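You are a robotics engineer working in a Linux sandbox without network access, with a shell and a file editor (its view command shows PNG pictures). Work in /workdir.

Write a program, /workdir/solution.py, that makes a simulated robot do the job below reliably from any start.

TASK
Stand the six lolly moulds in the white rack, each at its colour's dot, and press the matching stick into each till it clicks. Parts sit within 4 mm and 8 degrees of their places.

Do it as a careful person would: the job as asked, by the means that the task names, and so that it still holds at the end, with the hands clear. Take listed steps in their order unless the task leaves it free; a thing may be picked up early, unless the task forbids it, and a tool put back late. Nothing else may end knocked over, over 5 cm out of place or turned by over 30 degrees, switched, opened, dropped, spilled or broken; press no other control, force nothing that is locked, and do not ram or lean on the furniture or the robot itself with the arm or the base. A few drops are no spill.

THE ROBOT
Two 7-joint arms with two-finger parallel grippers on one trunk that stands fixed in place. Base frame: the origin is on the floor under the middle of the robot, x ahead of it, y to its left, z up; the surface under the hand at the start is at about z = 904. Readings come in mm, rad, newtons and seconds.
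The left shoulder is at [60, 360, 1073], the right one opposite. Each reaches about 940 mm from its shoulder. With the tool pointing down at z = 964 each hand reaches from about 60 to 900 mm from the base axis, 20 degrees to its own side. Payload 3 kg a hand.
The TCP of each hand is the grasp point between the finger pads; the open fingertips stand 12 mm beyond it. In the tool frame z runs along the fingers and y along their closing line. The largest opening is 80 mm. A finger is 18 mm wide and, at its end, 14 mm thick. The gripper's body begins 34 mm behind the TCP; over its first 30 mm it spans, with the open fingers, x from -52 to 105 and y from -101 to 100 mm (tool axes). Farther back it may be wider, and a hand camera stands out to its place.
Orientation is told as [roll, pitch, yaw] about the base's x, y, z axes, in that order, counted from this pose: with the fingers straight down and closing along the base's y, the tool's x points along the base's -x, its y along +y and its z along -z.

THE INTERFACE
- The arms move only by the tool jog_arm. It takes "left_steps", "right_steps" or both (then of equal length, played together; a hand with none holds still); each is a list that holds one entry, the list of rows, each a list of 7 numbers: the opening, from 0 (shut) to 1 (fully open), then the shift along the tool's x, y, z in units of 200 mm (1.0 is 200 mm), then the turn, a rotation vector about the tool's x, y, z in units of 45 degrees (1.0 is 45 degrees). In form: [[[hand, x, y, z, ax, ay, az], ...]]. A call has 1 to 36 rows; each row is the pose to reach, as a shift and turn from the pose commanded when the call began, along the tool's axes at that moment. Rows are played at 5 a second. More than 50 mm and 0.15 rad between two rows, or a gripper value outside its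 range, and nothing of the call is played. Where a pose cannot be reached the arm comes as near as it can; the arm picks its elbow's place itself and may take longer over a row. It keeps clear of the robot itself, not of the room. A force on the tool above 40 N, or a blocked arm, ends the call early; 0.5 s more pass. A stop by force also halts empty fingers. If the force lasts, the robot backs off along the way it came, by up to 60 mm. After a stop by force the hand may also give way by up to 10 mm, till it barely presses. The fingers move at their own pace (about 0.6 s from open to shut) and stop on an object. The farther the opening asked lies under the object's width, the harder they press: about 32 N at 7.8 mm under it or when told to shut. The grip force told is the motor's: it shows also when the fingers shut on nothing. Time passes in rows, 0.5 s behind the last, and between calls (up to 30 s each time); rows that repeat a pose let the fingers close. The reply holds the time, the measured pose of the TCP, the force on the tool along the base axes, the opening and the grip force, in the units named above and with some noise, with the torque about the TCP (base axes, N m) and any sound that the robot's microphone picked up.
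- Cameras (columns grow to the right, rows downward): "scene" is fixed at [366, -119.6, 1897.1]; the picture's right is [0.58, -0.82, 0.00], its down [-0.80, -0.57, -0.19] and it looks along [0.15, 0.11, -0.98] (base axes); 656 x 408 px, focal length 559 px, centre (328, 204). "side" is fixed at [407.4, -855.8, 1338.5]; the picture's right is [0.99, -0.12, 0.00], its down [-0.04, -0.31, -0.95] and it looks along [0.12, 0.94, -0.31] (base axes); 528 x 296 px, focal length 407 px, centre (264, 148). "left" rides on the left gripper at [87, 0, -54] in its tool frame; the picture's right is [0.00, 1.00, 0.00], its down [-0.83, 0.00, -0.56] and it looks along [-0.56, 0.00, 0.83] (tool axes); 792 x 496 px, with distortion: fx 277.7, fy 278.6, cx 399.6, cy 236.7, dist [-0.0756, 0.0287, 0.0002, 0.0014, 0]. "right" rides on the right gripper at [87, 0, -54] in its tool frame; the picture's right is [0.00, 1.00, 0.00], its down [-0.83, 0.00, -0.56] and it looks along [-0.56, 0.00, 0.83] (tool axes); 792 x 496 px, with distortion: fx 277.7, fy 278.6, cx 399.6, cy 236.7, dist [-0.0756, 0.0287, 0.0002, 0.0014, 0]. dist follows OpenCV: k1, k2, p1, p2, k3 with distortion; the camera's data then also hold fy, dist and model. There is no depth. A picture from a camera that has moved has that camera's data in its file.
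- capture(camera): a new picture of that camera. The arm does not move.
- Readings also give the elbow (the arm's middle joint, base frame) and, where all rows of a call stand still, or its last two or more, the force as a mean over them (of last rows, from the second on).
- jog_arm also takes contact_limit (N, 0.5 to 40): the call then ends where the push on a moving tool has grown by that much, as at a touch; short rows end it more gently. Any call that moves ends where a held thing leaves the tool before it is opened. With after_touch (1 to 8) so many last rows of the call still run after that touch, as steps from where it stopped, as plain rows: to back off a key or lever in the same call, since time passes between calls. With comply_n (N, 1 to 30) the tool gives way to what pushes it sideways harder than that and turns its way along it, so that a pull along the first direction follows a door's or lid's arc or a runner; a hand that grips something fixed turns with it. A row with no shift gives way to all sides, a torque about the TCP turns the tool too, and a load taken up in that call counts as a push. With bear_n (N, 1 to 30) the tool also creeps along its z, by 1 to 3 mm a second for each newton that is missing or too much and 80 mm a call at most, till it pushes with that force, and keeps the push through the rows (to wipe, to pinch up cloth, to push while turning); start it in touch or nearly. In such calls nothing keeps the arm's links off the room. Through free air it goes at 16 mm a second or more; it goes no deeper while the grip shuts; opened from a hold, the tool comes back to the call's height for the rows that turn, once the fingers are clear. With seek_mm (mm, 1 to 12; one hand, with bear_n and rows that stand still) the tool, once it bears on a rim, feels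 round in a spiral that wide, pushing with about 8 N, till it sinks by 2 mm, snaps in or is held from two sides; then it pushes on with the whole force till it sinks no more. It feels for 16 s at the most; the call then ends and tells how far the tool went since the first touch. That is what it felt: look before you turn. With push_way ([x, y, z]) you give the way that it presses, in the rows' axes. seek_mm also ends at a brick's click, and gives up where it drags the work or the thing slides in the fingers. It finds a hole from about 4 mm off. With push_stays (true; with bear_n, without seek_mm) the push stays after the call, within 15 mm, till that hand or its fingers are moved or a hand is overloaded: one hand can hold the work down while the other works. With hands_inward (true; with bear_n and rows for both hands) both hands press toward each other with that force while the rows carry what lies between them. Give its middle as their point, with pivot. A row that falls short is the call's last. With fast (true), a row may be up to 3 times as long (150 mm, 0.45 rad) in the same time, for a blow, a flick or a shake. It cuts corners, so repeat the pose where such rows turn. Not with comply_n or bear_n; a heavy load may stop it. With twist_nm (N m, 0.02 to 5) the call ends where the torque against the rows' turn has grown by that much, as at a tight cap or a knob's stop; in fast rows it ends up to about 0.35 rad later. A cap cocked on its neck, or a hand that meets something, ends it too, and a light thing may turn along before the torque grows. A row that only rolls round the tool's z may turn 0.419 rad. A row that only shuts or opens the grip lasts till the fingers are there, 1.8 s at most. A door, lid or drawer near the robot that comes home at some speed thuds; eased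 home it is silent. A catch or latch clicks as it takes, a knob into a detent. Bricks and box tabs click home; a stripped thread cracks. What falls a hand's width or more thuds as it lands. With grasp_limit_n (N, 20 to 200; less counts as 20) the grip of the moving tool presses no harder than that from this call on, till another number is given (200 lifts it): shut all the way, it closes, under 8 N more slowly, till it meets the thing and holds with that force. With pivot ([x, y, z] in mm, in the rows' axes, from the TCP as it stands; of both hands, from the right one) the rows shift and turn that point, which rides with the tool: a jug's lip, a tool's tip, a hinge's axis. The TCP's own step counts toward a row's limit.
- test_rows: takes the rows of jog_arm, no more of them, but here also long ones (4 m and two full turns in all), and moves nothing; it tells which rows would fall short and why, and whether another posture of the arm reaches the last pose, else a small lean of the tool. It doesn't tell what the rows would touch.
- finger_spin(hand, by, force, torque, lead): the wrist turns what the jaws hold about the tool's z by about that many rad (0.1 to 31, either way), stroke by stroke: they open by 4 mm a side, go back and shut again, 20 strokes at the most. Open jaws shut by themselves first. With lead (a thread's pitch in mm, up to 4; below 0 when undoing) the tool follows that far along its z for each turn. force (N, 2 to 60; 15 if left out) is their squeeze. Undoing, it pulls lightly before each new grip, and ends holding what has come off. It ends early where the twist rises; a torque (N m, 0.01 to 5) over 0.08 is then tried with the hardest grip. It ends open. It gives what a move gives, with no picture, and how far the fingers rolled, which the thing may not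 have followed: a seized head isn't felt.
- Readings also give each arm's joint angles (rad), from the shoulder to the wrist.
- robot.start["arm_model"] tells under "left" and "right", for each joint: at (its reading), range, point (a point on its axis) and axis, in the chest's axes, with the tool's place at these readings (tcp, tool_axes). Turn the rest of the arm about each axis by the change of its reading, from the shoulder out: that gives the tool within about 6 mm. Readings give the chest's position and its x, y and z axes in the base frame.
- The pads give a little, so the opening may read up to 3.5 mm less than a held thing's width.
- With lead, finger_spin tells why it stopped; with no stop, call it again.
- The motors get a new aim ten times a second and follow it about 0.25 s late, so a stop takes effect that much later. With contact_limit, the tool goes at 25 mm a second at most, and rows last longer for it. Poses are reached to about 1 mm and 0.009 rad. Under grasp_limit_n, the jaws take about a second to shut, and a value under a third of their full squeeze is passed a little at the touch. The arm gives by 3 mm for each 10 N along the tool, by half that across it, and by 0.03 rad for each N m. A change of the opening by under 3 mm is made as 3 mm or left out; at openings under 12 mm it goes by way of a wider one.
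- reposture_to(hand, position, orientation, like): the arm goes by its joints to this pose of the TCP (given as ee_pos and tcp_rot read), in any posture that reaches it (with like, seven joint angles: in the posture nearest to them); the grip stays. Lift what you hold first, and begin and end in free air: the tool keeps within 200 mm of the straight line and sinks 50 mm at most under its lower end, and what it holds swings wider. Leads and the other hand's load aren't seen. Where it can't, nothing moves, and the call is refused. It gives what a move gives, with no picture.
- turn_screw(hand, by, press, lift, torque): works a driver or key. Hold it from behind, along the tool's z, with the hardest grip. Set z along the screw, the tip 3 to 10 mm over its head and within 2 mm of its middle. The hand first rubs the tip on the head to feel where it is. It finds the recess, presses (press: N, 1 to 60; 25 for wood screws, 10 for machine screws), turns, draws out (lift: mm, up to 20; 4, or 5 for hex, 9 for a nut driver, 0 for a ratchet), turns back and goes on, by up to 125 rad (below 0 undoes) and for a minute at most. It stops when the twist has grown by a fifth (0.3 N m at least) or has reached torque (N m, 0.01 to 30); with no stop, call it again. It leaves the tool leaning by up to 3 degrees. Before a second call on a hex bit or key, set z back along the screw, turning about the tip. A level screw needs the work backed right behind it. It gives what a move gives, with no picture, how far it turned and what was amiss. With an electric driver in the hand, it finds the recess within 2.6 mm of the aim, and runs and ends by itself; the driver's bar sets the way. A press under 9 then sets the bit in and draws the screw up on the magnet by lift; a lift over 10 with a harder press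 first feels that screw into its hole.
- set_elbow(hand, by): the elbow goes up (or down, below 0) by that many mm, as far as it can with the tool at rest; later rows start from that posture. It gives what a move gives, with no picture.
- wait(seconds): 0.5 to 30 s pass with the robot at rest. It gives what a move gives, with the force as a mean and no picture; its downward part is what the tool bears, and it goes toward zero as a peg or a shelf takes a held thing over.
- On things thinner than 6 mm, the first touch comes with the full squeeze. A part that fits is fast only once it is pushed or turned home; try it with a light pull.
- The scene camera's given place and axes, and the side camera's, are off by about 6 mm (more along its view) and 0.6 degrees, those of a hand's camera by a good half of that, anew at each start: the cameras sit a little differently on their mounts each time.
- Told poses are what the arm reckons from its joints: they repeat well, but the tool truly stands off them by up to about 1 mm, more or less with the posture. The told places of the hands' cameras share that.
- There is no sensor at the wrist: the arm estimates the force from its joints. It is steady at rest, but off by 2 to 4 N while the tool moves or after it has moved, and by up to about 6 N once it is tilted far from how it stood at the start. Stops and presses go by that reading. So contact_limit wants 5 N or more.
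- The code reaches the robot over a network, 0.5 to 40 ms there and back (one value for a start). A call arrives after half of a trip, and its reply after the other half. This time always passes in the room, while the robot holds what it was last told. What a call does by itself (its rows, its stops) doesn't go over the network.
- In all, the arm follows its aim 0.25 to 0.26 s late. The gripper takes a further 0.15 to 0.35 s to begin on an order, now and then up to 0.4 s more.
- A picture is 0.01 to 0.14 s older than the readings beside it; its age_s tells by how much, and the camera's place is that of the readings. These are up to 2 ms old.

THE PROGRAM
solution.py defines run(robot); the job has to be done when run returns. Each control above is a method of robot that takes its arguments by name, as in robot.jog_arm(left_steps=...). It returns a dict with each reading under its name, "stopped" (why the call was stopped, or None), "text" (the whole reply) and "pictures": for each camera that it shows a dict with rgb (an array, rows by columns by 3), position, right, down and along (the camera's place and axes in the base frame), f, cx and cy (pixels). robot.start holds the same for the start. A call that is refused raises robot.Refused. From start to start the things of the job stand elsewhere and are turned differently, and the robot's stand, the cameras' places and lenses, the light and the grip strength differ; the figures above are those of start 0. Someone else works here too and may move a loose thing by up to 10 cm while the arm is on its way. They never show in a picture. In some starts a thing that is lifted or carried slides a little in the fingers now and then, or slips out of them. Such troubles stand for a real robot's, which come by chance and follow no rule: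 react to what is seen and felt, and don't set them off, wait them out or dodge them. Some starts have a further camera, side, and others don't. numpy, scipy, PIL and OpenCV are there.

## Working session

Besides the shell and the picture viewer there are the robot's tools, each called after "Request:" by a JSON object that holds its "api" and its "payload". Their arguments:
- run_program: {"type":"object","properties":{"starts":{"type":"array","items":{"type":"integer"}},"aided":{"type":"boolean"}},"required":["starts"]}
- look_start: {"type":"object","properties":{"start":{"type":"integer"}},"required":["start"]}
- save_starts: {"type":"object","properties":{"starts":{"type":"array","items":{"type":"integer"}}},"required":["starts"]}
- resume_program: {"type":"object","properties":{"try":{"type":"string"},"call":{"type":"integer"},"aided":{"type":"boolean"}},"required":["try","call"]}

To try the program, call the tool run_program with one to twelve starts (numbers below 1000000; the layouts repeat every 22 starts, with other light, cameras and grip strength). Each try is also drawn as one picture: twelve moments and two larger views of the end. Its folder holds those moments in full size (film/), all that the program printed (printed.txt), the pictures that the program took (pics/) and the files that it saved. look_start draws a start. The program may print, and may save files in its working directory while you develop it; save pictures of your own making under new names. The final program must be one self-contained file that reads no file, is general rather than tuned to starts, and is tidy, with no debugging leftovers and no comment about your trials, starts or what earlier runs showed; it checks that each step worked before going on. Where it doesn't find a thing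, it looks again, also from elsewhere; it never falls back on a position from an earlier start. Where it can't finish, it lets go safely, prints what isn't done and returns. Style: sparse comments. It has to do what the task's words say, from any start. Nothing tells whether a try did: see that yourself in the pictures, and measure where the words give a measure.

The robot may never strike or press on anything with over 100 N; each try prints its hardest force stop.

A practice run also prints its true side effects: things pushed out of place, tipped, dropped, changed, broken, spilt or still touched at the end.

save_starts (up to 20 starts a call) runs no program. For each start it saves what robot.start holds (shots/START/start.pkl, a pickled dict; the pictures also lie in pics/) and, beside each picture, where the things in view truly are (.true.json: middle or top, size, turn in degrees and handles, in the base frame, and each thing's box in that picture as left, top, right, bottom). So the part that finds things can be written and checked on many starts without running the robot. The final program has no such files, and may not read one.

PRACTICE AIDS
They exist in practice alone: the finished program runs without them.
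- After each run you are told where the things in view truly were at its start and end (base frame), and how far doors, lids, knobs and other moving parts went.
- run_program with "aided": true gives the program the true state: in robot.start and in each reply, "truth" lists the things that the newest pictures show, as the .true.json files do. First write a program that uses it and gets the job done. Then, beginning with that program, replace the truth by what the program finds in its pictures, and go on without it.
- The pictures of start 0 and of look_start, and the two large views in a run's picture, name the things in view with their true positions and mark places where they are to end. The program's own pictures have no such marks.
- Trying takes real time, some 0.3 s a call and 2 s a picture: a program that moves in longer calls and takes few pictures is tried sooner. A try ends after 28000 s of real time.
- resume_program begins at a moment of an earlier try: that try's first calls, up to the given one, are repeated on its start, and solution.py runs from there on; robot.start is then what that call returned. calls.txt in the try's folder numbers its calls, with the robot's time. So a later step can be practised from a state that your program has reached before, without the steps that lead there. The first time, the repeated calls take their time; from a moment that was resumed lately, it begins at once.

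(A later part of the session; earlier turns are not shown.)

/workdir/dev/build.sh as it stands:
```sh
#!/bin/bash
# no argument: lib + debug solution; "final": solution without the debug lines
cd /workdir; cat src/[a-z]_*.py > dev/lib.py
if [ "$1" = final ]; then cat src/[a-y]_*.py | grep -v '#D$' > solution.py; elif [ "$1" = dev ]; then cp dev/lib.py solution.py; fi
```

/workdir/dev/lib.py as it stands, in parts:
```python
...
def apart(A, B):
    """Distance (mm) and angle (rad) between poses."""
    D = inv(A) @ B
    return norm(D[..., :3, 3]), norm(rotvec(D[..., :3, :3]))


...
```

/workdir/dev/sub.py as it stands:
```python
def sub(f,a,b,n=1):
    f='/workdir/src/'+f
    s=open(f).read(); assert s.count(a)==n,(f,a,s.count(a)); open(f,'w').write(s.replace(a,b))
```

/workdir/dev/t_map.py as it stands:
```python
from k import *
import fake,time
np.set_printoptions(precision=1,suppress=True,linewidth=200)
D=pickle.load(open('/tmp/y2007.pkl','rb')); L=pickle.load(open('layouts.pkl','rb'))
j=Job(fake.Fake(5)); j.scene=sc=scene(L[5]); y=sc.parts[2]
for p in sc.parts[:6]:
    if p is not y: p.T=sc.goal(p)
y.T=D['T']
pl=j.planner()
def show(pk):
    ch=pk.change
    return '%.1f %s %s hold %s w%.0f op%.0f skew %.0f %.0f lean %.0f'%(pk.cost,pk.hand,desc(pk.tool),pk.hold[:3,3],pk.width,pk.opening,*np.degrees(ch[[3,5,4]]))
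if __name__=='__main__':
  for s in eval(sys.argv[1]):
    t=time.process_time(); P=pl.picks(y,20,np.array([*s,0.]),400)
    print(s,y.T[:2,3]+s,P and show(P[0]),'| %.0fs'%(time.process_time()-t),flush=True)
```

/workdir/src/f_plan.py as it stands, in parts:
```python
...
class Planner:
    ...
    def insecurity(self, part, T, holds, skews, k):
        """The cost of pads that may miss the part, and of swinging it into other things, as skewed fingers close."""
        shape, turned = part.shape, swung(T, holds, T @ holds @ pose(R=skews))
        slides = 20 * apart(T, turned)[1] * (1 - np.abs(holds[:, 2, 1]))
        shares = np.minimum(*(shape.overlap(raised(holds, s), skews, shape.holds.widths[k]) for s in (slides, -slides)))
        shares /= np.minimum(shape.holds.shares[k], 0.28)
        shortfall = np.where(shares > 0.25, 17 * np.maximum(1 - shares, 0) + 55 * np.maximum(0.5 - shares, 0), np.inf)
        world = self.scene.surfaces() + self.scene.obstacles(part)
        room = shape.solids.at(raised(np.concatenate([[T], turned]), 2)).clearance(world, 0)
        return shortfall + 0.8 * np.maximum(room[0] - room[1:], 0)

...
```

```bash
cd /workdir && cat src/a_core.py src/e_motion.py && ls runs | tail -20
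```

```text
"""Stand six lolly moulds in their rack and press the matching stick into each.

The hand cameras survey the counter, and a model of each part is fitted to the pictures. A planner chooses
holds, with stops on the free counter where a part needs a new one. Each step is checked by sight, touch or
sound; after any trouble the hands are emptied and the survey is repeated.
"""
import collections
import contextlib
import copy
import functools
import itertools

import cv2
import numpy as np
from scipy import ndimage
from scipy.optimize import linear_sum_assignment
from scipy.spatial.transform import Rotation

HANDS = ('left', 'right')
COLOURS = ('red', 'orange', 'yellow', 'green', 'blue', 'purple')
EX, EY, EZ = np.eye(3)
TOOL_DOWN = np.diag([-1.0, 1.0, -1.0])
HALF_TURN = np.diag([-1.0, -1.0, 1.0, 1.0])


# ---------------------------------------------------------------- poses (4 x 4, mm)

def norm(v):
    return np.linalg.norm(v, axis=-1)


def unit(v):
    v = np.asarray(v, float)
    return v / np.maximum(norm(v), 1e-9)[..., None]


def turn(rotvec):
    rotvec = np.asarray(rotvec, float)
    return Rotation.from_rotvec(rotvec.reshape(-1, 3)).as_matrix().reshape(rotvec.shape[:-1] + (3, 3))


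def rotvec(R):
    return Rotation.from_matrix(R.reshape(-1, 3, 3)).as_rotvec().reshape(R.shape[:-2] + (3,))


def pose(p=(0, 0, 0), R=np.eye(3)):
    p, R = np.asarray(p, float), np.asarray(R, float)
    T = np.zeros(np.broadcast_shapes(p.shape[:-1], R.shape[:-2]) + (4, 4))
    T[..., :3, :3], T[..., :3, 3], T[..., 3, 3] = R, p, 1
    return T


def inv(T):
    R = np.swapaxes(T[..., :3, :3], -1, -2)
    return pose(-(R @ T[..., :3, 3:])[..., 0], R)


def apply(T, points):
    return np.asarray(points, float) @ np.swapaxes(T[..., :3, :3], -1, -2) + (
        T[..., None, :3, 3] if np.ndim(points) > 1 else T[..., :3, 3])


def shifted(T, offset):
    return pose(T[..., :3, 3] + offset, T[..., :3, :3])


def raised(T, height):
    return shifted(T, np.multiply.outer(height, EZ))


def small(x):
    return pose(x[..., :3], turn(x[..., 3:]))


def apart(A, B):
    """Distance (mm) and angle (rad) between poses."""
    D = inv(A) @ B
    return norm(D[..., :3, 3]), norm(rotvec(D[..., :3, :3]))


def blend(A, B, s):
    """Poses at the fractions s of the straight way from A to B."""
    s = np.asarray(s, float)[..., None]
    w = rotvec(B[..., :3, :3] @ np.swapaxes(A[..., :3, :3], -1, -2))
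    return pose(A[..., :3, 3] * (1 - s) + B[..., :3, 3] * s, turn(w * s) @ A[..., :3, :3])


def frame(z, x):
    """Axes with the given z and with x as near as possible to the given one."""
    z = unit(z)
    y = unit(np.cross(z, x))
    return np.stack([np.cross(y, z), y, np.broadcast_to(z, y.shape)], -1)


def about(axis, degrees):
    return turn(np.radians(degrees)[..., None] * np.asarray(axis, float))


def grid(*axes):
    return np.stack(np.meshgrid(*axes, indexing='ij'), -1)


# ---------------------------------------------------------------- moving

class Trouble(Exception):
    """A step that did not work out."""


def effort(swings):
    """Rows needed between neighbouring swings at full speed."""
    steps = np.diff(swings, axis=-2)
    return np.maximum(norm(steps[..., :3]) / 44, norm(steps[..., 3:]) / 0.13)


def curve(controls, t):
    t = np.asarray(t)[:, None]
    return np.hstack([(1 - t) ** 3, 3 * t * (1 - t) ** 2, 3 * t * t * (1 - t), t ** 3]) @ controls


def paced(swings, speed):
    """Poses for the rows along a way, starting and ending gently."""
    along = np.r_[0, np.cumsum(effort(swings) / speed + 1e-9)]
    count = int(np.ceil(along[-1] + 1.8))
    steps = np.minimum(1, 0.36 * np.minimum(np.arange(count) + 1, count - np.arange(count)) + 0.02)
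    marks = np.cumsum(steps) / steps.sum() * along[-1]
    return from_swing(np.column_stack([np.interp(marks, along, column) for column in swings.T]))


def subdivided(start, poses, length, angle):
    rows = []
    for A, B in zip([start, *poses], poses):
        rows.extend(blend(A, B, np.linspace(0, 1, int(max(np.divide(apart(A, B), (length, angle)))) + 2)[1:]))
    return np.array(rows)


def withdrawn(tool, height, slant=0.0):
    """The tool lifted by this height; with a slant it also backs off along its axis after the first 14 mm."""
    back = -tool[..., :3, 2] * (1, 1, 0) / np.maximum(-tool[..., 2, 2, None], 0.7)
    return shifted(raised(tool, height), slant * np.maximum(np.asarray(height) - 14, 0)[..., None] * back)


class Body:
    """The robot's arms and cameras."""

    def __init__(self, robot):
        self.robot, self.state = robot, robot.start
        self.mounts = {name: Mount() for name in HANDS + ('scene', 'side')}
        chest = pose(self.state['chest position'], frame(self.state['chest axes'][2], self.state['chest axes'][0]))
        self.arms = {hand: Arm(self.state['arm_model'][hand], chest) for hand in HANDS}
        self.opening = dict.fromkeys(HANDS, 80.0)
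        self.aims = {hand: self.tool(hand) for hand in HANDS}
        self.random, self.clicked = np.random.default_rng(0), False

    def tool(self, hand):
        R = Rotation.from_euler('xyz', self.state[hand + '_tcp_rot']).as_matrix() @ TOOL_DOWN
        return pose(self.state[hand + '_ee_pos'], R)

    def joints(self, hand):
        return np.array(self.state[hand + '_joint angles'])

    def gap(self, hand):
        return float(self.state[hand + '_finger_gap'])

    def push(self, hand):
        return self.state[hand + '_wrist_force'][2]

    def solids(self, hand):
        return self.arms[hand].solids(self.joints(hand)) + gripper(self.gap(hand)).at(self.tool(hand))

    def view(self, camera, picture):
        robot = sum((self.solids(hand) for hand in HANDS if hand != camera), boxes())
        return View(camera, picture, self.mounts[camera], robot, self.gap(camera) if camera in HANDS else 0)

    def look(self, camera):
        view = self.view(camera, self.robot.capture(camera=camera)['pictures'][camera])
        if camera in HANDS:
            self.aims[camera] = view.tool
        return view

    def play(self, hand, poses, opening=None, **options):
        """Go through the poses; returns why the move stopped early, if it did."""
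        if opening is not None:
            self.opening[hand] = float(np.clip(opening, 0, 80))
        poses = subdivided(self.aims[hand], poses, 49, 0.147)
        for rows in np.array_split(poses, -(-len(poses) // 36)):
            steps = inv(self.aims[hand]) @ rows
            steps = np.c_[np.full(len(rows), self.opening[hand] / 80), steps[:, :3, 3] / 200,
                          rotvec(steps[:, :3, :3]) / (np.pi / 4)]
            try:
                self.state = self.robot.jog_arm(**{hand + '_steps': [steps.tolist()]}, **options)
            except self.robot.Refused as refusal:
                raise Trouble('a move was refused: %s' % refusal)
            self.clicked |= any(sound in str(self.state.get('heard')) for sound in ('click', 'snap'))
            trace(self, hand, rows, options)  #D
            distance, angle = apart(self.tool(hand), rows[-1])
            followed = (distance < 12 and angle < 0.05) or self.push(hand) > 12
            self.aims[hand] = rows[-1] if followed and not self.state['stopped'] else self.tool(hand)
            if 'left the tool' in str(self.state['stopped']):
                raise Trouble('the %s hand has lost its load' % hand)
            if self.state['stopped']:
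                return self.state['stopped']
        return None

    def creep(self, hand, poses, force):
        """Go slowly from pose to pose, up to a touch of this force; gives the height left to go."""
        self.play(hand, subdivided(self.aims[hand], poses, 8, 0.08), contact_limit=force)
        return (self.tool(hand) - poses[-1])[2, 3]

    def descend(self, hand, goal, force, slant=0.0, hop=0.0):
        """Hop up a little if asked, line up over the goal and sink to it."""
        start = raised(self.aims[hand], hop)
        drop = start[2, 3] - goal[2, 3]
        way = withdrawn(goal, np.array([drop, 14, 0] if slant else [drop, 0]), slant)
        return self.creep(hand, [start, *way] if hop else way, force)

    def rise(self, hand, height, slant=0.0, speed=0.3):
        """Lift the hand by this height, but stop short of stretching the arm."""
        poses = withdrawn(self.aims[hand], np.linspace(0, height, 30), slant)
        elbow = self.arms[hand].track(self.joints(hand), poses[None])[0][0, :, 3]
        self.follow(hand, to_swing(poses[:np.flatnonzero(elbow > STRETCHED - 0.08).max(initial=7) + 1]), speed)

    def grip(self, hand, opening):
        self.play(hand, self.aims[hand][None], opening)

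    def straighten(self, hand, carried, world):
        """The elbow creeps round with every move; bring it back if the way there is free."""
        arm, q, T = self.arms[hand], self.joints(hand), self.aims[hand]
        (ideal,), (strain,) = arm.reach(T[None], arm.rest)
        if np.isfinite(strain) and np.abs(ideal - q).max() > 0.4:
            joints = np.linspace(q, ideal, 15)
            tools = arm.forward(joints)
            room = np.minimum(carried.at(tools).clearance(world, 70), arm.solids(joints).clearance(world, 70))
            sway = apart(tools[0], tools)[0].max()
            trace_posture(self, hand, ideal, room.min(), sway)  #D
            if room.min() > min(6 + sway / 2, max(25, sway / 2.5)):
                angles = Rotation.from_matrix(T[:3, :3] @ TOOL_DOWN).as_euler('xyz')
                with contextlib.suppress(self.robot.Refused):
                    self.state = self.robot.reposture_to(hand=hand, position=T[:3, 3].tolist(),
                                                         orientation=angles.tolist(), like=ideal.tolist())
                    trace(self, hand, T[None], self.joints(hand) - ideal)  #D
                    if self.state['stopped']:
                        raise Trouble('the %s arm was stopped: %s' % (hand, self.state['stopped']))

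    def route(self, hand, q, goal, carried, world):
        """A free, smooth way from the posture q to the goal: its swings and the joints at its end."""
        arm = self.arms[hand]
        start, end = arm.swing(arm.forward(q)), arm.swing(goal)
        for count, spread in ((40, 1.0), (160, 1.8)):
            ends = np.tile(end, (count, 1))
            ends[count * 3 // 4:, 5] -= 2 * np.pi * np.sign(end[5] - start[5]) * (abs(end[5] - start[5]) > 1.5)
            controls = start + np.linspace(0, 1, 4)[:, None] * (ends - start)[:, None]
            inner, chance = controls[1:, 1:3], self.random.random((6, count - 1, 2))
            inner[..., :3] += (np.stack([start, end])[:, :3] - inner[..., :3]) * chance[0, ..., None]
            inner[..., 3:] += (np.stack([start, end])[:, 3:] - inner[..., 3:]) * (chance[1, ..., None] * 2 - 1)
            inner[..., 0] -= 150 * spread * chance[2] ** 2
            inner[..., 1] += 50 * spread * (chance[3] - chance[4])
            inner[..., 2] += 110 * spread * (chance[5] - 0.1)
            length = effort(curve(controls, np.linspace(0, 1, 20))).sum(-1)
            swings = curve(controls, np.linspace(0, 1, int(np.clip(2 * length[0], 12, 60))))
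            poses = from_swing(swings)
            joints, strain = arm.track(q, poses, slack=max(0, 0.02 - arm.leeway(q).min()))
            strain[:, :2] = np.minimum(strain[:, :2], 2)
            cost = length + 4 * strain.max(1) + 4 * strain[:, -1]
            good = np.isfinite(cost)
            if good.any():
                room = np.minimum(carried.at(poses[good]).clearance(world, 30),
                                  arm.solids(joints[good]).clearance(world, 30))
                least = np.minimum(8, np.minimum(room[:, 0], np.maximum(room[:, -1], 3)) - 1)
                cost[good] += np.where(room.min(1) > least, 25 * ((1 - room / 30) ** 2).mean(1)
                                       + 25 * (1 - room.min(1) / 30), np.inf)
                best = cost.argmin()
                if np.isfinite(cost[best]):
                    return curve(controls[best], np.linspace(0, 1, 80)), joints[best, -1]
        return None

    def follow(self, hand, way, speed, opening=None):
        poses = paced(way, speed)
        stopped = self.play(hand, poses, opening)
        distance, angle = apart(self.tool(hand), poses[-1])
        if stopped or distance > 8 or angle > 0.06:
            raise Trouble('the %s hand did not arrive%s' % (hand, ': ' + stopped if stopped else ''))


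031_start49
031_start5
032_start23
032_start33
032_start49
033_start2000
033_start2001
033_start2002
033_start2003
033_start2004
033_start2005
033_start2006
033_start2007
033_start2008
033_start2009
033_start2010
034_start1017
034_start2003
034_start2007
034_start27
```

```bash
cd /workdir && cp -r src /tmp/src_v9 && cd dev && export OMP_NUM_THREADS=1 && (timeout 280 python t_map.py "[(0,0),(-10,0),(0,10),(0,-10),(10,0),(-10,-10),(-10,10),(10,10),(10,-10)]" > /tmp/m_old.txt 2>&1 &) ; cd /workdir/dev && sleep 3 && python - <<'E'
from sub import sub
sub('f_plan.py', "slides = 20 * apart(T, turned)[1] * (1 - np.abs(holds[:, 2, 1]))", "slides = (4 + 15 * apart(T, turned)[1]) * (1 - np.abs(holds[:, 2, 1]))")
E
bash build.sh; cd /workdir/dev; OMP_NUM_THREADS=1 timeout 280 python t_map.py "[(0,0),(-10,0),(0,10),(0,-10),(10,0),(-10,-10),(-10,10),(10,10),(10,-10)]" > /tmp/m_new.txt 2>&1; sleep 5; cat /tmp/m_old.txt; echo; cat /tmp/m_new.txt
```

```text
(0, 0) [874.7  30.4] 21.3 right tilt 29 yaw -147 hold [  0.  -13.7 -24.2] w39 op64 skew -5 25 lean 11 | 8s
(-10, 0) [864.7  30.4] 18.1 right tilt 28 yaw -148 hold [  0.  -13.9 -23.1] w39 op68 skew -5 27 lean -5 | 3s
(0, 10) [874.7  40.4] 33.6 right tilt 29 yaw 31 hold [  0.  -12.5 -29.8] w39 op68 skew 6 28 lean 4 | 3s
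(0, -10) [874.7  20.4] 24.6 right tilt 27 yaw 23 hold [  0.  -10.4 -20.9] w39 op74 skew 11 34 lean 5 | 3s
(10, 0) [884.7  30.4] 21.3 right tilt 31 yaw -144 hold [  0.  -14.6 -22.7] w39 op64 skew -10 21 lean -2 | 2s
(-10, -10) [864.7  20.4] 18.1 right tilt 27 yaw -151 hold [  0.  -14.6 -15. ] w39 op70 skew -6 29 lean -6 | 3s
(-10, 10) [864.7  40.4] 21.3 right tilt 29 yaw 36 hold [  0.  -13.  -27.3] w39 op62 skew 2 23 lean 4 | 3s
(10, 10) [884.7  40.4] 22.7 right tilt 31 yaw -139 hold [  0.  -13.9 -26.1] w39 op64 skew -11 16 lean 13 | 2s
(10, -10) [884.7  20.4] 50.4 right tilt 28 yaw 17 hold [  0.  -11.6 -23.1] w39 op80 skew 18 38 lean 5 | 3s

(0, 0) [874.7  30.4] 20.3 right tilt 29 yaw -147 hold [  0.  -13.9 -22.1] w39 op64 skew -7 25 lean 12 | 7s
(-10, 0) [864.7  30.4] 18.2 right tilt 28 yaw -147 hold [  0.  -14.1 -21.8] w39 op67 skew -4 26 lean -5 | 3s
(0, 10) [874.7  40.4] 43.7 right tilt 29 yaw 31 hold [  0.  -12.9 -30.4] w39 op68 skew 6 28 lean 4 | 3s
(0, -10) [874.7  20.4] 25.2 right tilt 27 yaw 24 hold [  0.  -10.2 -20.3] w39 op73 skew 12 33 lean 5 | 3s
(10, 0) [884.7  30.4] 21.8 right tilt 31 yaw -143 hold [  0.  -15.1 -20.1] w39 op63 skew -11 19 lean -2 | 2s
(-10, -10) [864.7  20.4] 18.1 right tilt 27 yaw -151 hold [  0.  -14.6 -15. ] w39 op70 skew -6 29 lean -6 | 3s
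(-10, 10) [864.7  40.4] 21.9 right tilt 29 yaw 36 hold [  0.  -12.9 -26.3] w39 op62 skew 2 23 lean 4 | 3s
(10, 10) [884.7  40.4] 27.2 right tilt 31 yaw -139 hold [  0.  -12.6 -27.5] w39 op64 skew -11 16 lean 12 | 3s
(10, -10) [884.7  20.4] 50.8 right tilt 29 yaw 15 hold [  0.  -12.2 -22.2] w39 op80 skew 15 41 lean 3 | 2s
```

```bash
cd /workdir && bash dev/build.sh final && awk 'length>120' solution.py | wc -l; grep -n "note(\|keep(\|#D\|trace\|DEBUG\|open(\|pickle\|truth" solution.py; wc -l solution.py; python -c "import ast;ast.parse(open('solution.py').read())" && cp solution.py /tmp/final_v3.py && cp -r src /tmp/src_v10; pgrep -fa python | head; free -m
```

```text
0
1824 solution.py
               total        used        free      shared  buff/cache   available
Mem:            3984         346        3446          13         426        3638
Swap:              0           0           0
```

Request:
{"api": "run_program", "payload": {"starts": [2011,2012,2013,2014,2015,2016], "aided": false}}

```text
start 2011: the program ran to its end; ended at 600 s after 272 calls; force stops 0; side effects: none; picture: runs/035_start2011/film.png
truly, at the start (base frame, mm): red lolly mould middle [763.0, -22.0, 954.0], turned -90.0 degrees; orange lolly mould middle [769.0, -231.0, 914.0], turned -161.0 degrees; yellow lolly mould middle [763.0, 140.0, 954.0], turned -90.0 degrees; green lolly mould middle [724.0, -76.0, 954.0], turned 88.0 degrees; blue lolly mould middle [763.0, 32.0, 954.0], turned -90.0 degrees; purple lolly mould middle [763.0, 86.0, 954.0], turned -90.0 degrees; red lolly stick middle [585.0, -118.0, 929.0], turned -13.0 degrees; orange lolly stick middle [571.0, 189.0, 929.0], turned 54.0 degrees; yellow lolly stick middle [444.0, -132.0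, 919.0], turned -81.0 degrees; green lolly stick middle [372.0, 145.0, 927.0], turned 129.0 degrees; blue lolly stick middle [534.0, -22.0, 965.0], turned -90.0 degrees; purple lolly stick middle [534.0, 32.0, 965.0], turned -90.0 degrees; toaster lever middle [661.0, 330.0, 1030.0], slid to -0.0 (shut 0.0, open 76.0); toaster middle [692.0, 330.0, 999.0], turned -90.0 degrees; toaster browning dial middle [552.0, 300.0, 942.0], turned to 100.0 degrees (shut 0.0, open 250.0); kitchen scale middle [610.0, -330.0, 913.0], turned -96.0 degrees
truly, at the end (base frame, mm): red lolly mould middle [655.0, 140.0, 961.0], turned -90.0 degrees; orange lolly mould middle [654.0, 87.0, 961.0], turned -90.0 degrees; yellow lolly mould middle [653.0, 33.0, 961.0], turned -90.0 degrees; green lolly mould middle [653.0, -21.0, 961.0], turned 90.0 degrees; blue lolly mould middle [655.0, -75.0, 961.0], turned -90.0 degrees; purple lolly mould middle [654.0, -129.0, 961.0], turned -90.0 degrees; red lolly stick middle [655.0, 140.0, 998.0], turned 91.0 degrees; orange lolly stick middle [654.0, 86.0, 998.0], turned 90.0 degrees; yellow lolly stick middle [653.0, 33.0, 998.0], turned 90.0 degrees; green lolly stick middle [653.0, -20.0, 998.0], turned -90.0 degrees; blue lolly stick middle [655.0, -75.0, 998.0], turned -90.0 degrees; purple lolly stick middle [654.0, -129.0, 998.0], turned -90.0 degrees; kitchen scale tare button middle [519.0, -376.0, 923.0], slid to -0.0 (shut 0.0, open 2.0); mug middle [555.0, -500.0, 951.0], turned -110.0 degrees; toaster cancel button middle [555.0, 360.0, 942.0], slid to -0.0 (shut 0.0, open 2.0); toaster browning dial middle [552.0, 300.0, 942.0], turned to 100.0 degrees (shut 0.0, open 250.0)
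truly, parts that move: toaster lever slides from 0 (shut) to 76 (open) mm: -0 at the start, -0 to -0 on the way, -0 at the end; toaster browning dial turns from 0 (shut) to 250 (open) degrees: 100 at the start, 100 to 100 on the way, 100 at the end; kitchen scale tare button slides from 0 (shut) to 2 (open) mm: -0 at the start, -0 to -0 on the way, -0 at the end; dial turns from 0 (shut) to 355 (open) degrees: 0 at the start, 0 to 0 on the way, 0 at the end; toaster cancel button slides from 0 (shut) to 2 (open) mm: -0 at the start, -0 to -0 on the way, -0 at the end; kettle switch turns from 0 (shut) to 14 (open) degrees: 0 at the start, 0 to 0 on the way, 0 at the end; top drawer slides from 0 (shut) to 475 (open) mm: 0 at the start, 0 to 0 on the way, 0 at the end; second drawer slides from 0 (shut) to 475 (open) mm: 0 at the start, 0 to 0 on the way, 0 at the end
All six moulds stand in the rack with their sticks in.

start 2012: the program ran to its end; ended at 471 s after 227 calls; force stops 0; side effects: none; picture: runs/035_start2012/film.png
truly, at the start (base frame, mm): red lolly mould middle [763.0, -122.0, 954.0], turned -90.0 degrees; orange lolly mould middle [763.0, -230.0, 954.0], turned -90.0 degrees; yellow lolly mould middle [724.0, 105.0, 944.0], turned 177.0 degrees; green lolly mould middle [763.0, -176.0, 954.0], turned -90.0 degrees; blue lolly mould middle [763.0, -68.0, 954.0], turned -90.0 degrees; purple lolly mould middle [763.0, -14.0, 954.0], turned -90.0 degrees; red lolly stick middle [534.0, -176.0, 965.0], turned -90.0 degrees; orange lolly stick middle [528.0, 116.0, 919.0], turned 108.0 degrees; yellow lolly stick middle [541.0, -318.0, 924.0], turned 179.0 degrees; green lolly stick middle [350.0, -93.0, 919.0],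 turned 6.0 degrees; blue lolly stick middle [534.0, -122.0, 965.0], turned -90.0 degrees; purple lolly stick middle [534.0, -68.0, 965.0], turned -90.0 degrees; toaster lever middle [661.0, 230.0, 1030.0], slid to -0.0 (shut 0.0, open 76.0); toaster middle [692.0, 230.0, 999.0], turned -90.0 degrees; toaster browning dial middle [552.0, 200.0, 942.0], turned to 100.0 degrees (shut 0.0, open 250.0); toaster cancel button middle [555.0, 260.0, 942.0], slid to -0.0 (shut 0.0, open 2.0)
truly, at the end (base frame, mm): red lolly mould middle [653.0, 39.0, 961.0], turned -90.0 degrees; orange lolly mould middle [654.0, -16.0, 961.0], turned -90.0 degrees; yellow lolly mould middle [653.0, -69.0, 961.0], turned -91.0 degrees; green lolly mould middle [653.0, -123.0, 961.0], turned 89.0 degrees; blue lolly mould middle [654.0, -176.0, 961.0], turned -89.0 degrees; purple lolly mould middle [653.0, -231.0, 961.0], turned -91.0 degrees; red lolly stick middle [653.0, 39.0, 999.0], turned -90.0 degrees; orange lolly stick middle [654.0, -16.0, 998.0], turned 90.0 degrees; yellow lolly stick middle [653.0, -69.0, 998.0], turned -89.0 degrees; green lolly stick middle [653.0, -123.0, 998.0], turned -91.0 degrees; blue lolly stick middle [654.0, -176.0, 998.0], turned -89.0 degrees; purple lolly stick middle [653.0, -231.0, 998.0], turned -90.0 degrees; kitchen scale tare button middle [519.0, -476.0, 923.0], slid to -0.0 (shut 0.0, open 2.0); kettle switch middle [573.0, 453.0, 942.0], turned to 0.0 degrees (shut 0.0, open 14.0); kettle lid middle [671.0, 505.0, 1119.0], turned to -0.0 degrees (shut 0.0, open 82.0); mug middle [555.0, -600.0, 951.0], turned -110.0 degrees
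truly, parts that move: toaster lever slides from 0 (shut) to 76 (open) mm: -0 at the start, -0 to -0 on the way, -0 at the end; toaster browning dial turns from 0 (shut) to 250 (open) degrees: 100 at the start, 100 to 100 on the way, 100 at the end; toaster cancel button slides from 0 (shut) to 2 (open) mm: -0 at the start, -0 to -0 on the way, -0 at the end; kitchen scale tare button slides from 0 (shut) to 2 (open) mm: -0 at the start, -0 to -0 on the way, -0 at the end; kettle switch turns from 0 (shut) to 14 (open) degrees: 0 at the start, 0 to 0 on the way, 0 at the end; kettle lid turns from 0 (shut) to 82 (open) degrees: -0 at the start, -0 to -0 on the way, -0 at the end; dial turns from 0 (shut) to 355 (open) degrees: 0 at the start, 0 to 0 on the way, 0 at the end; top drawer slides from 0 (shut) to 475 (open) mm: 0 at the start, 0 to 0 on the way, 0 at the end
All six moulds stand in the rack with their sticks in.

start 2013: the program ran to its end; ended at 698 s after 314 calls; force stops 0; side effects: none; picture: runs/035_start2013/film.png
truly, at the start (base frame, mm): red lolly mould middle [763.0, -122.0, 954.0], turned -90.0 degrees; orange lolly mould middle [763.0, -230.0, 954.0], turned -90.0 degrees; yellow lolly mould middle [836.0, 57.0, 914.0], turned -92.0 degrees; green lolly mould middle [763.0, -176.0, 954.0], turned -90.0 degrees; blue lolly mould middle [763.0, -68.0, 954.0], turned -90.0 degrees; purple lolly mould middle [847.0, -20.0, 914.0], turned 103.0 degrees; red lolly stick middle [534.0, -176.0, 965.0], turned -90.0 degrees; orange lolly stick middle [433.0, -3.0, 919.0], turned 17.0 degrees; yellow lolly stick middle [534.0, -230.0, 965.0], turned -90.0 degrees; green lolly stick middle [534.0, -14.0, 965.0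], turned -90.0 degrees; blue lolly stick middle [534.0, -122.0, 965.0], turned -90.0 degrees; purple lolly stick middle [534.0, -68.0, 965.0], turned -90.0 degrees; toaster lever middle [661.0, 230.0, 1030.0], slid to -0.0 (shut 0.0, open 76.0); toaster browning dial middle [552.0, 200.0, 942.0], turned to 100.0 degrees (shut 0.0, open 250.0); kitchen scale tare button middle [519.0, -476.0, 923.0], slid to -0.0 (shut 0.0, open 2.0); kitchen scale middle [610.0, -430.0, 913.0], turned -96.0 degrees
truly, at the end (base frame, mm): red lolly mould middle [654.0, 40.0, 961.0], turned -90.0 degrees; orange lolly mould middle [654.0, -15.0, 961.0], turned -90.0 degrees; yellow lolly mould middle [654.0, -69.0, 961.0], turned -89.0 degrees; green lolly mould middle [653.0, -123.0, 961.0], turned 90.0 degrees; blue lolly mould middle [654.0, -177.0, 961.0], turned -91.0 degrees; purple lolly mould middle [654.0, -231.0, 961.0], turned 90.0 degrees; red lolly stick middle [654.0, 40.0, 998.0], turned -90.0 degrees; orange lolly stick middle [654.0, -14.0, 998.0], turned -90.0 degrees; yellow lolly stick middle [654.0, -69.0, 998.0], turned -90.0 degrees; green lolly stick middle [653.0, -123.0, 998.0], turned -90.0 degrees; blue lolly stick middle [654.0, -177.0, 998.0], turned -91.0 degrees; purple lolly stick middle [654.0, -230.0, 999.0], turned 90.0 degrees; kitchen scale tare button middle [519.0, -476.0, 923.0], slid to -0.0 (shut 0.0, open 2.0); kettle switch middle [574.0, 452.0, 942.0], turned to 0.0 degrees (shut 0.0, open 14.0); kettle lid middle [671.0, 504.0, 1119.0], turned to -0.0 degrees (shut 0.0, open 82.0); mug middle [555.0, -600.0, 951.0], turned -110.0 degrees
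truly, parts that move: toaster lever slides from 0 (shut) to 76 (open) mm: -0 at the start, -0 to -0 on the way, -0 at the end; toaster browning dial turns from 0 (shut) to 250 (open) degrees: 100 at the start, 100 to 100 on the way, 100 at the end; kitchen scale tare button slides from 0 (shut) to 2 (open) mm: -0 at the start, -0 to -0 on the way, -0 at the end; toaster cancel button slides from 0 (shut) to 2 (open) mm: -0 at the start, -0 to -0 on the way, -0 at the end; kettle switch turns from 0 (shut) to 14 (open) degrees: 0 at the start, 0 to 0 on the way, 0 at the end; kettle lid turns from 0 (shut) to 82 (open) degrees: -0 at the start, -0 to -0 on the way, -0 at the end; dial turns from 0 (shut) to 355 (open) degrees: 0 at the start, 0 to 0 on the way, 0 at the end; top drawer slides from 0 (shut) to 475 (open) mm: 0 at the start, 0 to 0 on the way, 0 at the end
Looking again, since the right hand has lost its load.
All six moulds stand in the rack with their sticks in.

start 2014: the program ran to its end; ended at 743 s after 369 calls; force stops 0; side effects: none; picture: runs/035_start2014/film.png
truly, at the start (base frame, mm): red lolly mould middle [713.0, -172.0, 954.0], turned -90.0 degrees; orange lolly mould middle [729.0, -384.0, 922.0], turned 94.0 degrees; yellow lolly mould middle [713.0, -10.0, 954.0], turned -90.0 degrees; green lolly mould middle [668.0, -264.0, 954.0], turned -90.0 degrees; blue lolly mould middle [713.0, -118.0, 954.0], turned -90.0 degrees; purple lolly mould middle [713.0, -64.0, 954.0], turned -90.0 degrees; red lolly stick middle [484.0, -226.0, 965.0], turned -90.0 degrees; orange lolly stick middle [464.0, 100.0, 927.0], turned 141.0 degrees; yellow lolly stick middle [494.0, -362.0, 927.0], turned -93.0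 degrees; green lolly stick middle [484.0, -64.0, 965.0], turned -90.0 degrees; blue lolly stick middle [484.0, -172.0, 965.0], turned -90.0 degrees; purple lolly stick middle [484.0, -118.0, 965.0], turned -90.0 degrees; toaster lever middle [611.0, 180.0, 1030.0], slid to -0.0 (shut 0.0, open 76.0); toaster browning dial middle [502.0, 150.0, 942.0], turned to 100.0 degrees (shut 0.0, open 250.0); toaster middle [642.0, 180.0, 999.0], turned -90.0 degrees; toaster cancel button middle [505.0, 210.0, 942.0], slid to -0.0 (shut 0.0, open 2.0)
truly, at the end (base frame, mm): red lolly mould middle [604.0, -10.0, 961.0], turned -89.0 degrees; orange lolly mould middle [605.0, -64.0, 961.0], turned 90.0 degrees; yellow lolly mould middle [604.0, -118.0, 961.0], turned -90.0 degrees; green lolly mould middle [605.0, -172.0, 961.0], turned -90.0 degrees; blue lolly mould middle [605.0, -226.0, 961.0], turned -90.0 degrees; purple lolly mould middle [605.0, -280.0, 961.0], turned -89.0 degrees; red lolly stick middle [604.0, -10.0, 998.0], turned -90.0 degrees; orange lolly stick middle [605.0, -63.0, 998.0], turned 90.0 degrees; yellow lolly stick middle [604.0, -119.0, 998.0], turned 90.0 degrees; green lolly stick middle [605.0, -172.0, 998.0], turned -89.0 degrees; blue lolly stick middle [604.0, -226.0, 998.0], turned -89.0 degrees; purple lolly stick middle [605.0, -280.0, 998.0], turned -90.0 degrees; kettle lid middle [621.0, 455.0, 1119.0], turned to -0.0 degrees (shut 0.0, open 82.0); kitchen scale tare button middle [469.0, -526.0, 923.0], slid to -0.0 (shut 0.0, open 2.0); kettle switch middle [523.0, 403.0, 942.0], turned to 0.0 degrees (shut 0.0, open 14.0); kettle middle [620.0, 427.0, 1018.0], turned -90.0 degrees
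truly, parts that move: toaster lever slides from 0 (shut) to 76 (open) mm: -0 at the start, -0 to -0 on the way, -0 at the end; toaster browning dial turns from 0 (shut) to 250 (open) degrees: 100 at the start, 100 to 100 on the way, 100 at the end; toaster cancel button slides from 0 (shut) to 2 (open) mm: -0 at the start, -0 to -0 on the way, -0 at the end; kitchen scale tare button slides from 0 (shut) to 2 (open) mm: -0 at the start, -0 to -0 on the way, -0 at the end; kettle lid turns from 0 (shut) to 82 (open) degrees: -0 at the start, -0 to -0 on the way, -0 at the end; kettle switch turns from 0 (shut) to 14 (open) degrees: 0 at the start, 0 to 0 on the way, 0 at the end; dial turns from 0 (shut) to 355 (open) degrees: 0 at the start, 0 to 0 on the way, 0 at the end
Looking again, since the left hand has lost its load.
Looking again, since the orange stick does not show in the hand.
Looking again, since the left hand has lost its load.
All six moulds stand in the rack with their sticks in.

start 2015: the program ran to its end; ended at 597 s after 279 calls; force stops 0; side effects: none; picture: runs/035_start2015/film.png
truly, at the start (base frame, mm): red lolly mould middle [763.0, -22.0, 954.0], turned -90.0 degrees; orange lolly mould middle [763.0, -130.0, 954.0], turned -90.0 degrees; yellow lolly mould middle [758.0, 215.0, 947.0], turned 38.0 degrees; green lolly mould middle [763.0, -76.0, 954.0], turned -90.0 degrees; blue lolly mould middle [763.0, 32.0, 954.0], turned -90.0 degrees; purple lolly mould middle [763.0, 86.0, 954.0], turned -90.0 degrees; red lolly stick middle [534.0, -76.0, 965.0], turned -90.0 degrees; orange lolly stick middle [534.0, 140.0, 965.0], turned -90.0 degrees; yellow lolly stick middle [534.0, -130.0, 965.0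], turned -90.0 degrees; green lolly stick middle [534.0, 86.0, 965.0], turned -90.0 degrees; blue lolly stick middle [534.0, -22.0, 965.0], turned -90.0 degrees; purple lolly stick middle [534.0, 32.0, 965.0], turned -90.0 degrees; toaster browning dial middle [552.0, 300.0, 942.0], turned to 100.0 degrees (shut 0.0, open 250.0); toaster lever middle [661.0, 330.0, 1030.0], slid to -0.0 (shut 0.0, open 76.0); kitchen scale tare button middle [519.0, -376.0, 923.0], slid to -0.0 (shut 0.0, open 2.0); toaster cancel button middle [555.0, 360.0, 942.0], slid to -0.0 (shut 0.0, open 2.0)
truly, at the end (base frame, mm): red lolly mould middle [654.0, 140.0, 961.0], turned 90.0 degrees; orange lolly mould middle [654.0, 86.0, 961.0], turned -91.0 degrees; yellow lolly mould middle [653.0, 31.0, 961.0], turned 90.0 degrees; green lolly mould middle [655.0, -22.0, 961.0], turned 90.0 degrees; blue lolly mould middle [654.0, -76.0, 961.0], turned -90.0 degrees; purple lolly mould middle [654.0, -131.0, 961.0], turned -90.0 degrees; red lolly stick middle [654.0, 139.0, 998.0], turned -90.0 degrees; orange lolly stick middle [654.0, 86.0, 998.0], turned -91.0 degrees; yellow lolly stick middle [653.0, 32.0, 998.0], turned -90.0 degrees; green lolly stick middle [655.0, -21.0, 998.0], turned -90.0 degrees; blue lolly stick middle [654.0, -75.0, 998.0], turned -90.0 degrees; purple lolly stick middle [654.0, -130.0, 998.0], turned -89.0 degrees; kitchen scale tare button middle [519.0, -376.0, 923.0], slid to -0.0 (shut 0.0, open 2.0); mug middle [555.0, -500.0, 951.0], turned -110.0 degrees; toaster cancel button middle [555.0, 360.0, 942.0], slid to -0.0 (shut 0.0, open 2.0); toaster browning dial middle [552.0, 300.0, 942.0], turned to 100.0 degrees (shut 0.0, open 250.0)
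truly, parts that move: toaster browning dial turns from 0 (shut) to 250 (open) degrees: 100 at the start, 100 to 100 on the way, 100 at the end; toaster lever slides from 0 (shut) to 76 (open) mm: -0 at the start, -0 to -0 on the way, -0 at the end; kitchen scale tare button slides from 0 (shut) to 2 (open) mm: -0 at the start, -0 to -0 on the way, -0 at the end; toaster cancel button slides from 0 (shut) to 2 (open) mm: -0 at the start, -0 to -0 on the way, -0 at the end; dial turns from 0 (shut) to 355 (open) degrees: 0 at the start, 0 to 0 on the way, 0 at the end; kettle switch turns from 0 (shut) to 14 (open) degrees: 0 at the start, 0 to 0 on the way, 0 at the end; kettle lid turns from 0 (shut) to 82 (open) degrees: -0 at the start, -0 to -0 on the way, -0 at the end
Looking again, since there is no free way with the yellow mould.
All six moulds stand in the rack with their sticks in.

start 2016: the program ran to its end; ended at 384 s after 211 calls; force stops 0; side effects: none; picture: runs/035_start2016/film.png
truly, at the start (base frame, mm): red lolly mould middle [713.0, -122.0, 954.0], turned -90.0 degrees; orange lolly mould middle [713.0, -230.0, 954.0], turned -90.0 degrees; yellow lolly mould middle [713.0, 40.0, 954.0], turned -90.0 degrees; green lolly mould middle [669.0, -197.0, 954.0], turned -77.0 degrees; blue lolly mould middle [713.0, -68.0, 954.0], turned -90.0 degrees; purple lolly mould middle [713.0, -14.0, 954.0], turned -90.0 degrees; red lolly stick middle [484.0, -176.0, 965.0], turned -90.0 degrees; orange lolly stick middle [484.0, 40.0, 965.0], turned -90.0 degrees; yellow lolly stick middle [491.0, -292.0, 951.0], turned 97.0 degrees; green lolly stick middle [527.0, -20.0, 929.0], turned -175.0 degrees; blue lolly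 stick middle [484.0, -122.0, 965.0], turned -90.0 degrees; purple lolly stick middle [484.0, -68.0, 965.0], turned -90.0 degrees; toaster lever middle [611.0, 230.0, 1030.0], slid to -0.0 (shut 0.0, open 76.0); toaster browning dial middle [502.0, 200.0, 942.0], turned to 100.0 degrees (shut 0.0, open 250.0); toaster middle [642.0, 230.0, 999.0], turned -90.0 degrees; toaster cancel button middle [505.0, 260.0, 942.0], slid to -0.0 (shut 0.0, open 2.0)
truly, at the end (base frame, mm): red lolly mould middle [604.0, 39.0, 961.0], turned -91.0 degrees; orange lolly mould middle [603.0, -14.0, 961.0], turned -90.0 degrees; yellow lolly mould middle [604.0, -68.0, 961.0], turned -90.0 degrees; green lolly mould middle [604.0, -123.0, 961.0], turned -90.0 degrees; blue lolly mould middle [604.0, -176.0, 961.0], turned -90.0 degrees; purple lolly mould middle [604.0, -230.0, 961.0], turned -90.0 degrees; red lolly stick middle [604.0, 39.0, 998.0], turned -90.0 degrees; orange lolly stick middle [604.0, -14.0, 999.0], turned -89.0 degrees; yellow lolly stick middle [604.0, -69.0, 998.0], turned -90.0 degrees; green lolly stick middle [604.0, -122.0, 998.0], turned 89.0 degrees; blue lolly stick middle [604.0, -176.0, 998.0], turned -90.0 degrees; purple lolly stick middle [604.0, -230.0, 998.0], turned -90.0 degrees; kettle lid middle [621.0, 505.0, 1119.0], turned to -0.0 degrees (shut 0.0, open 82.0); kitchen scale tare button middle [469.0, -476.0, 923.0], slid to -0.0 (shut 0.0, open 2.0); kettle switch middle [523.0, 453.0, 942.0], turned to 0.0 degrees (shut 0.0, open 14.0); mug middle [505.0, -600.0, 951.0], turned -110.0 degrees
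truly, parts that move: toaster lever slides from 0 (shut) to 76 (open) mm: -0 at the start, -0 to -0 on the way, -0 at the end; toaster browning dial turns from 0 (shut) to 250 (open) degrees: 100 at the start, 100 to 100 on the way, 100 at the end; toaster cancel button slides from 0 (shut) to 2 (open) mm: -0 at the start, -0 to -0 on the way, -0 at the end; kitchen scale tare button slides from 0 (shut) to 2 (open) mm: -0 at the start, -0 to -0 on the way, -0 at the end; dial turns from 0 (shut) to 355 (open) degrees: 0 at the start, 0 to 0 on the way, 0 at the end; kettle lid turns from 0 (shut) to 82 (open) degrees: -0 at the start, -0 to -0 on the way, -0 at the end; kettle switch turns from 0 (shut) to 14 (open) degrees: 0 at the start, 0 to 0 on the way, 0 at the end
All six moulds stand in the rack with their sticks in.
```

View /workdir/runs/035_start2014/film.png

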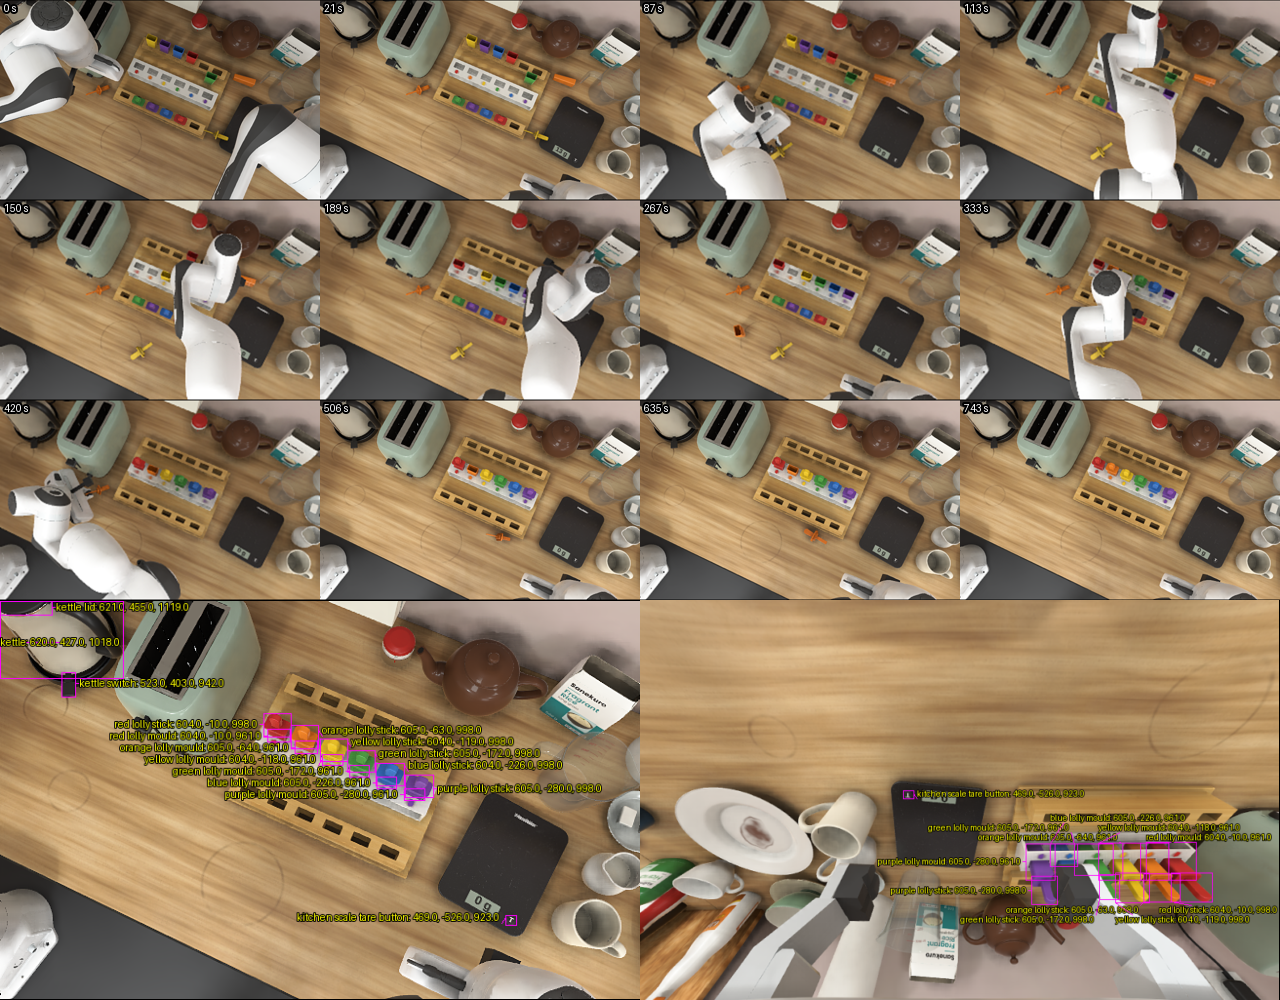

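```bash
cd /workdir; ls runs/035_start2014 runs/035_start2014/film; grep -n -i "thud\|left the tool" runs/035_start201[1-6]/calls.txt | cut -c1-260
```

```text
runs/035_start2014:
calls.txt
film
film.png
pics
printed.txt
solution.py

runs/035_start2014/film:
00_0s.png
01_21s.png
02_87s.png
03_113s.png
04_150s.png
05_189s.png
06_267s.png
07_333s.png
08_420s.png
09_506s.png
10_635s.png
11_743s.png
```

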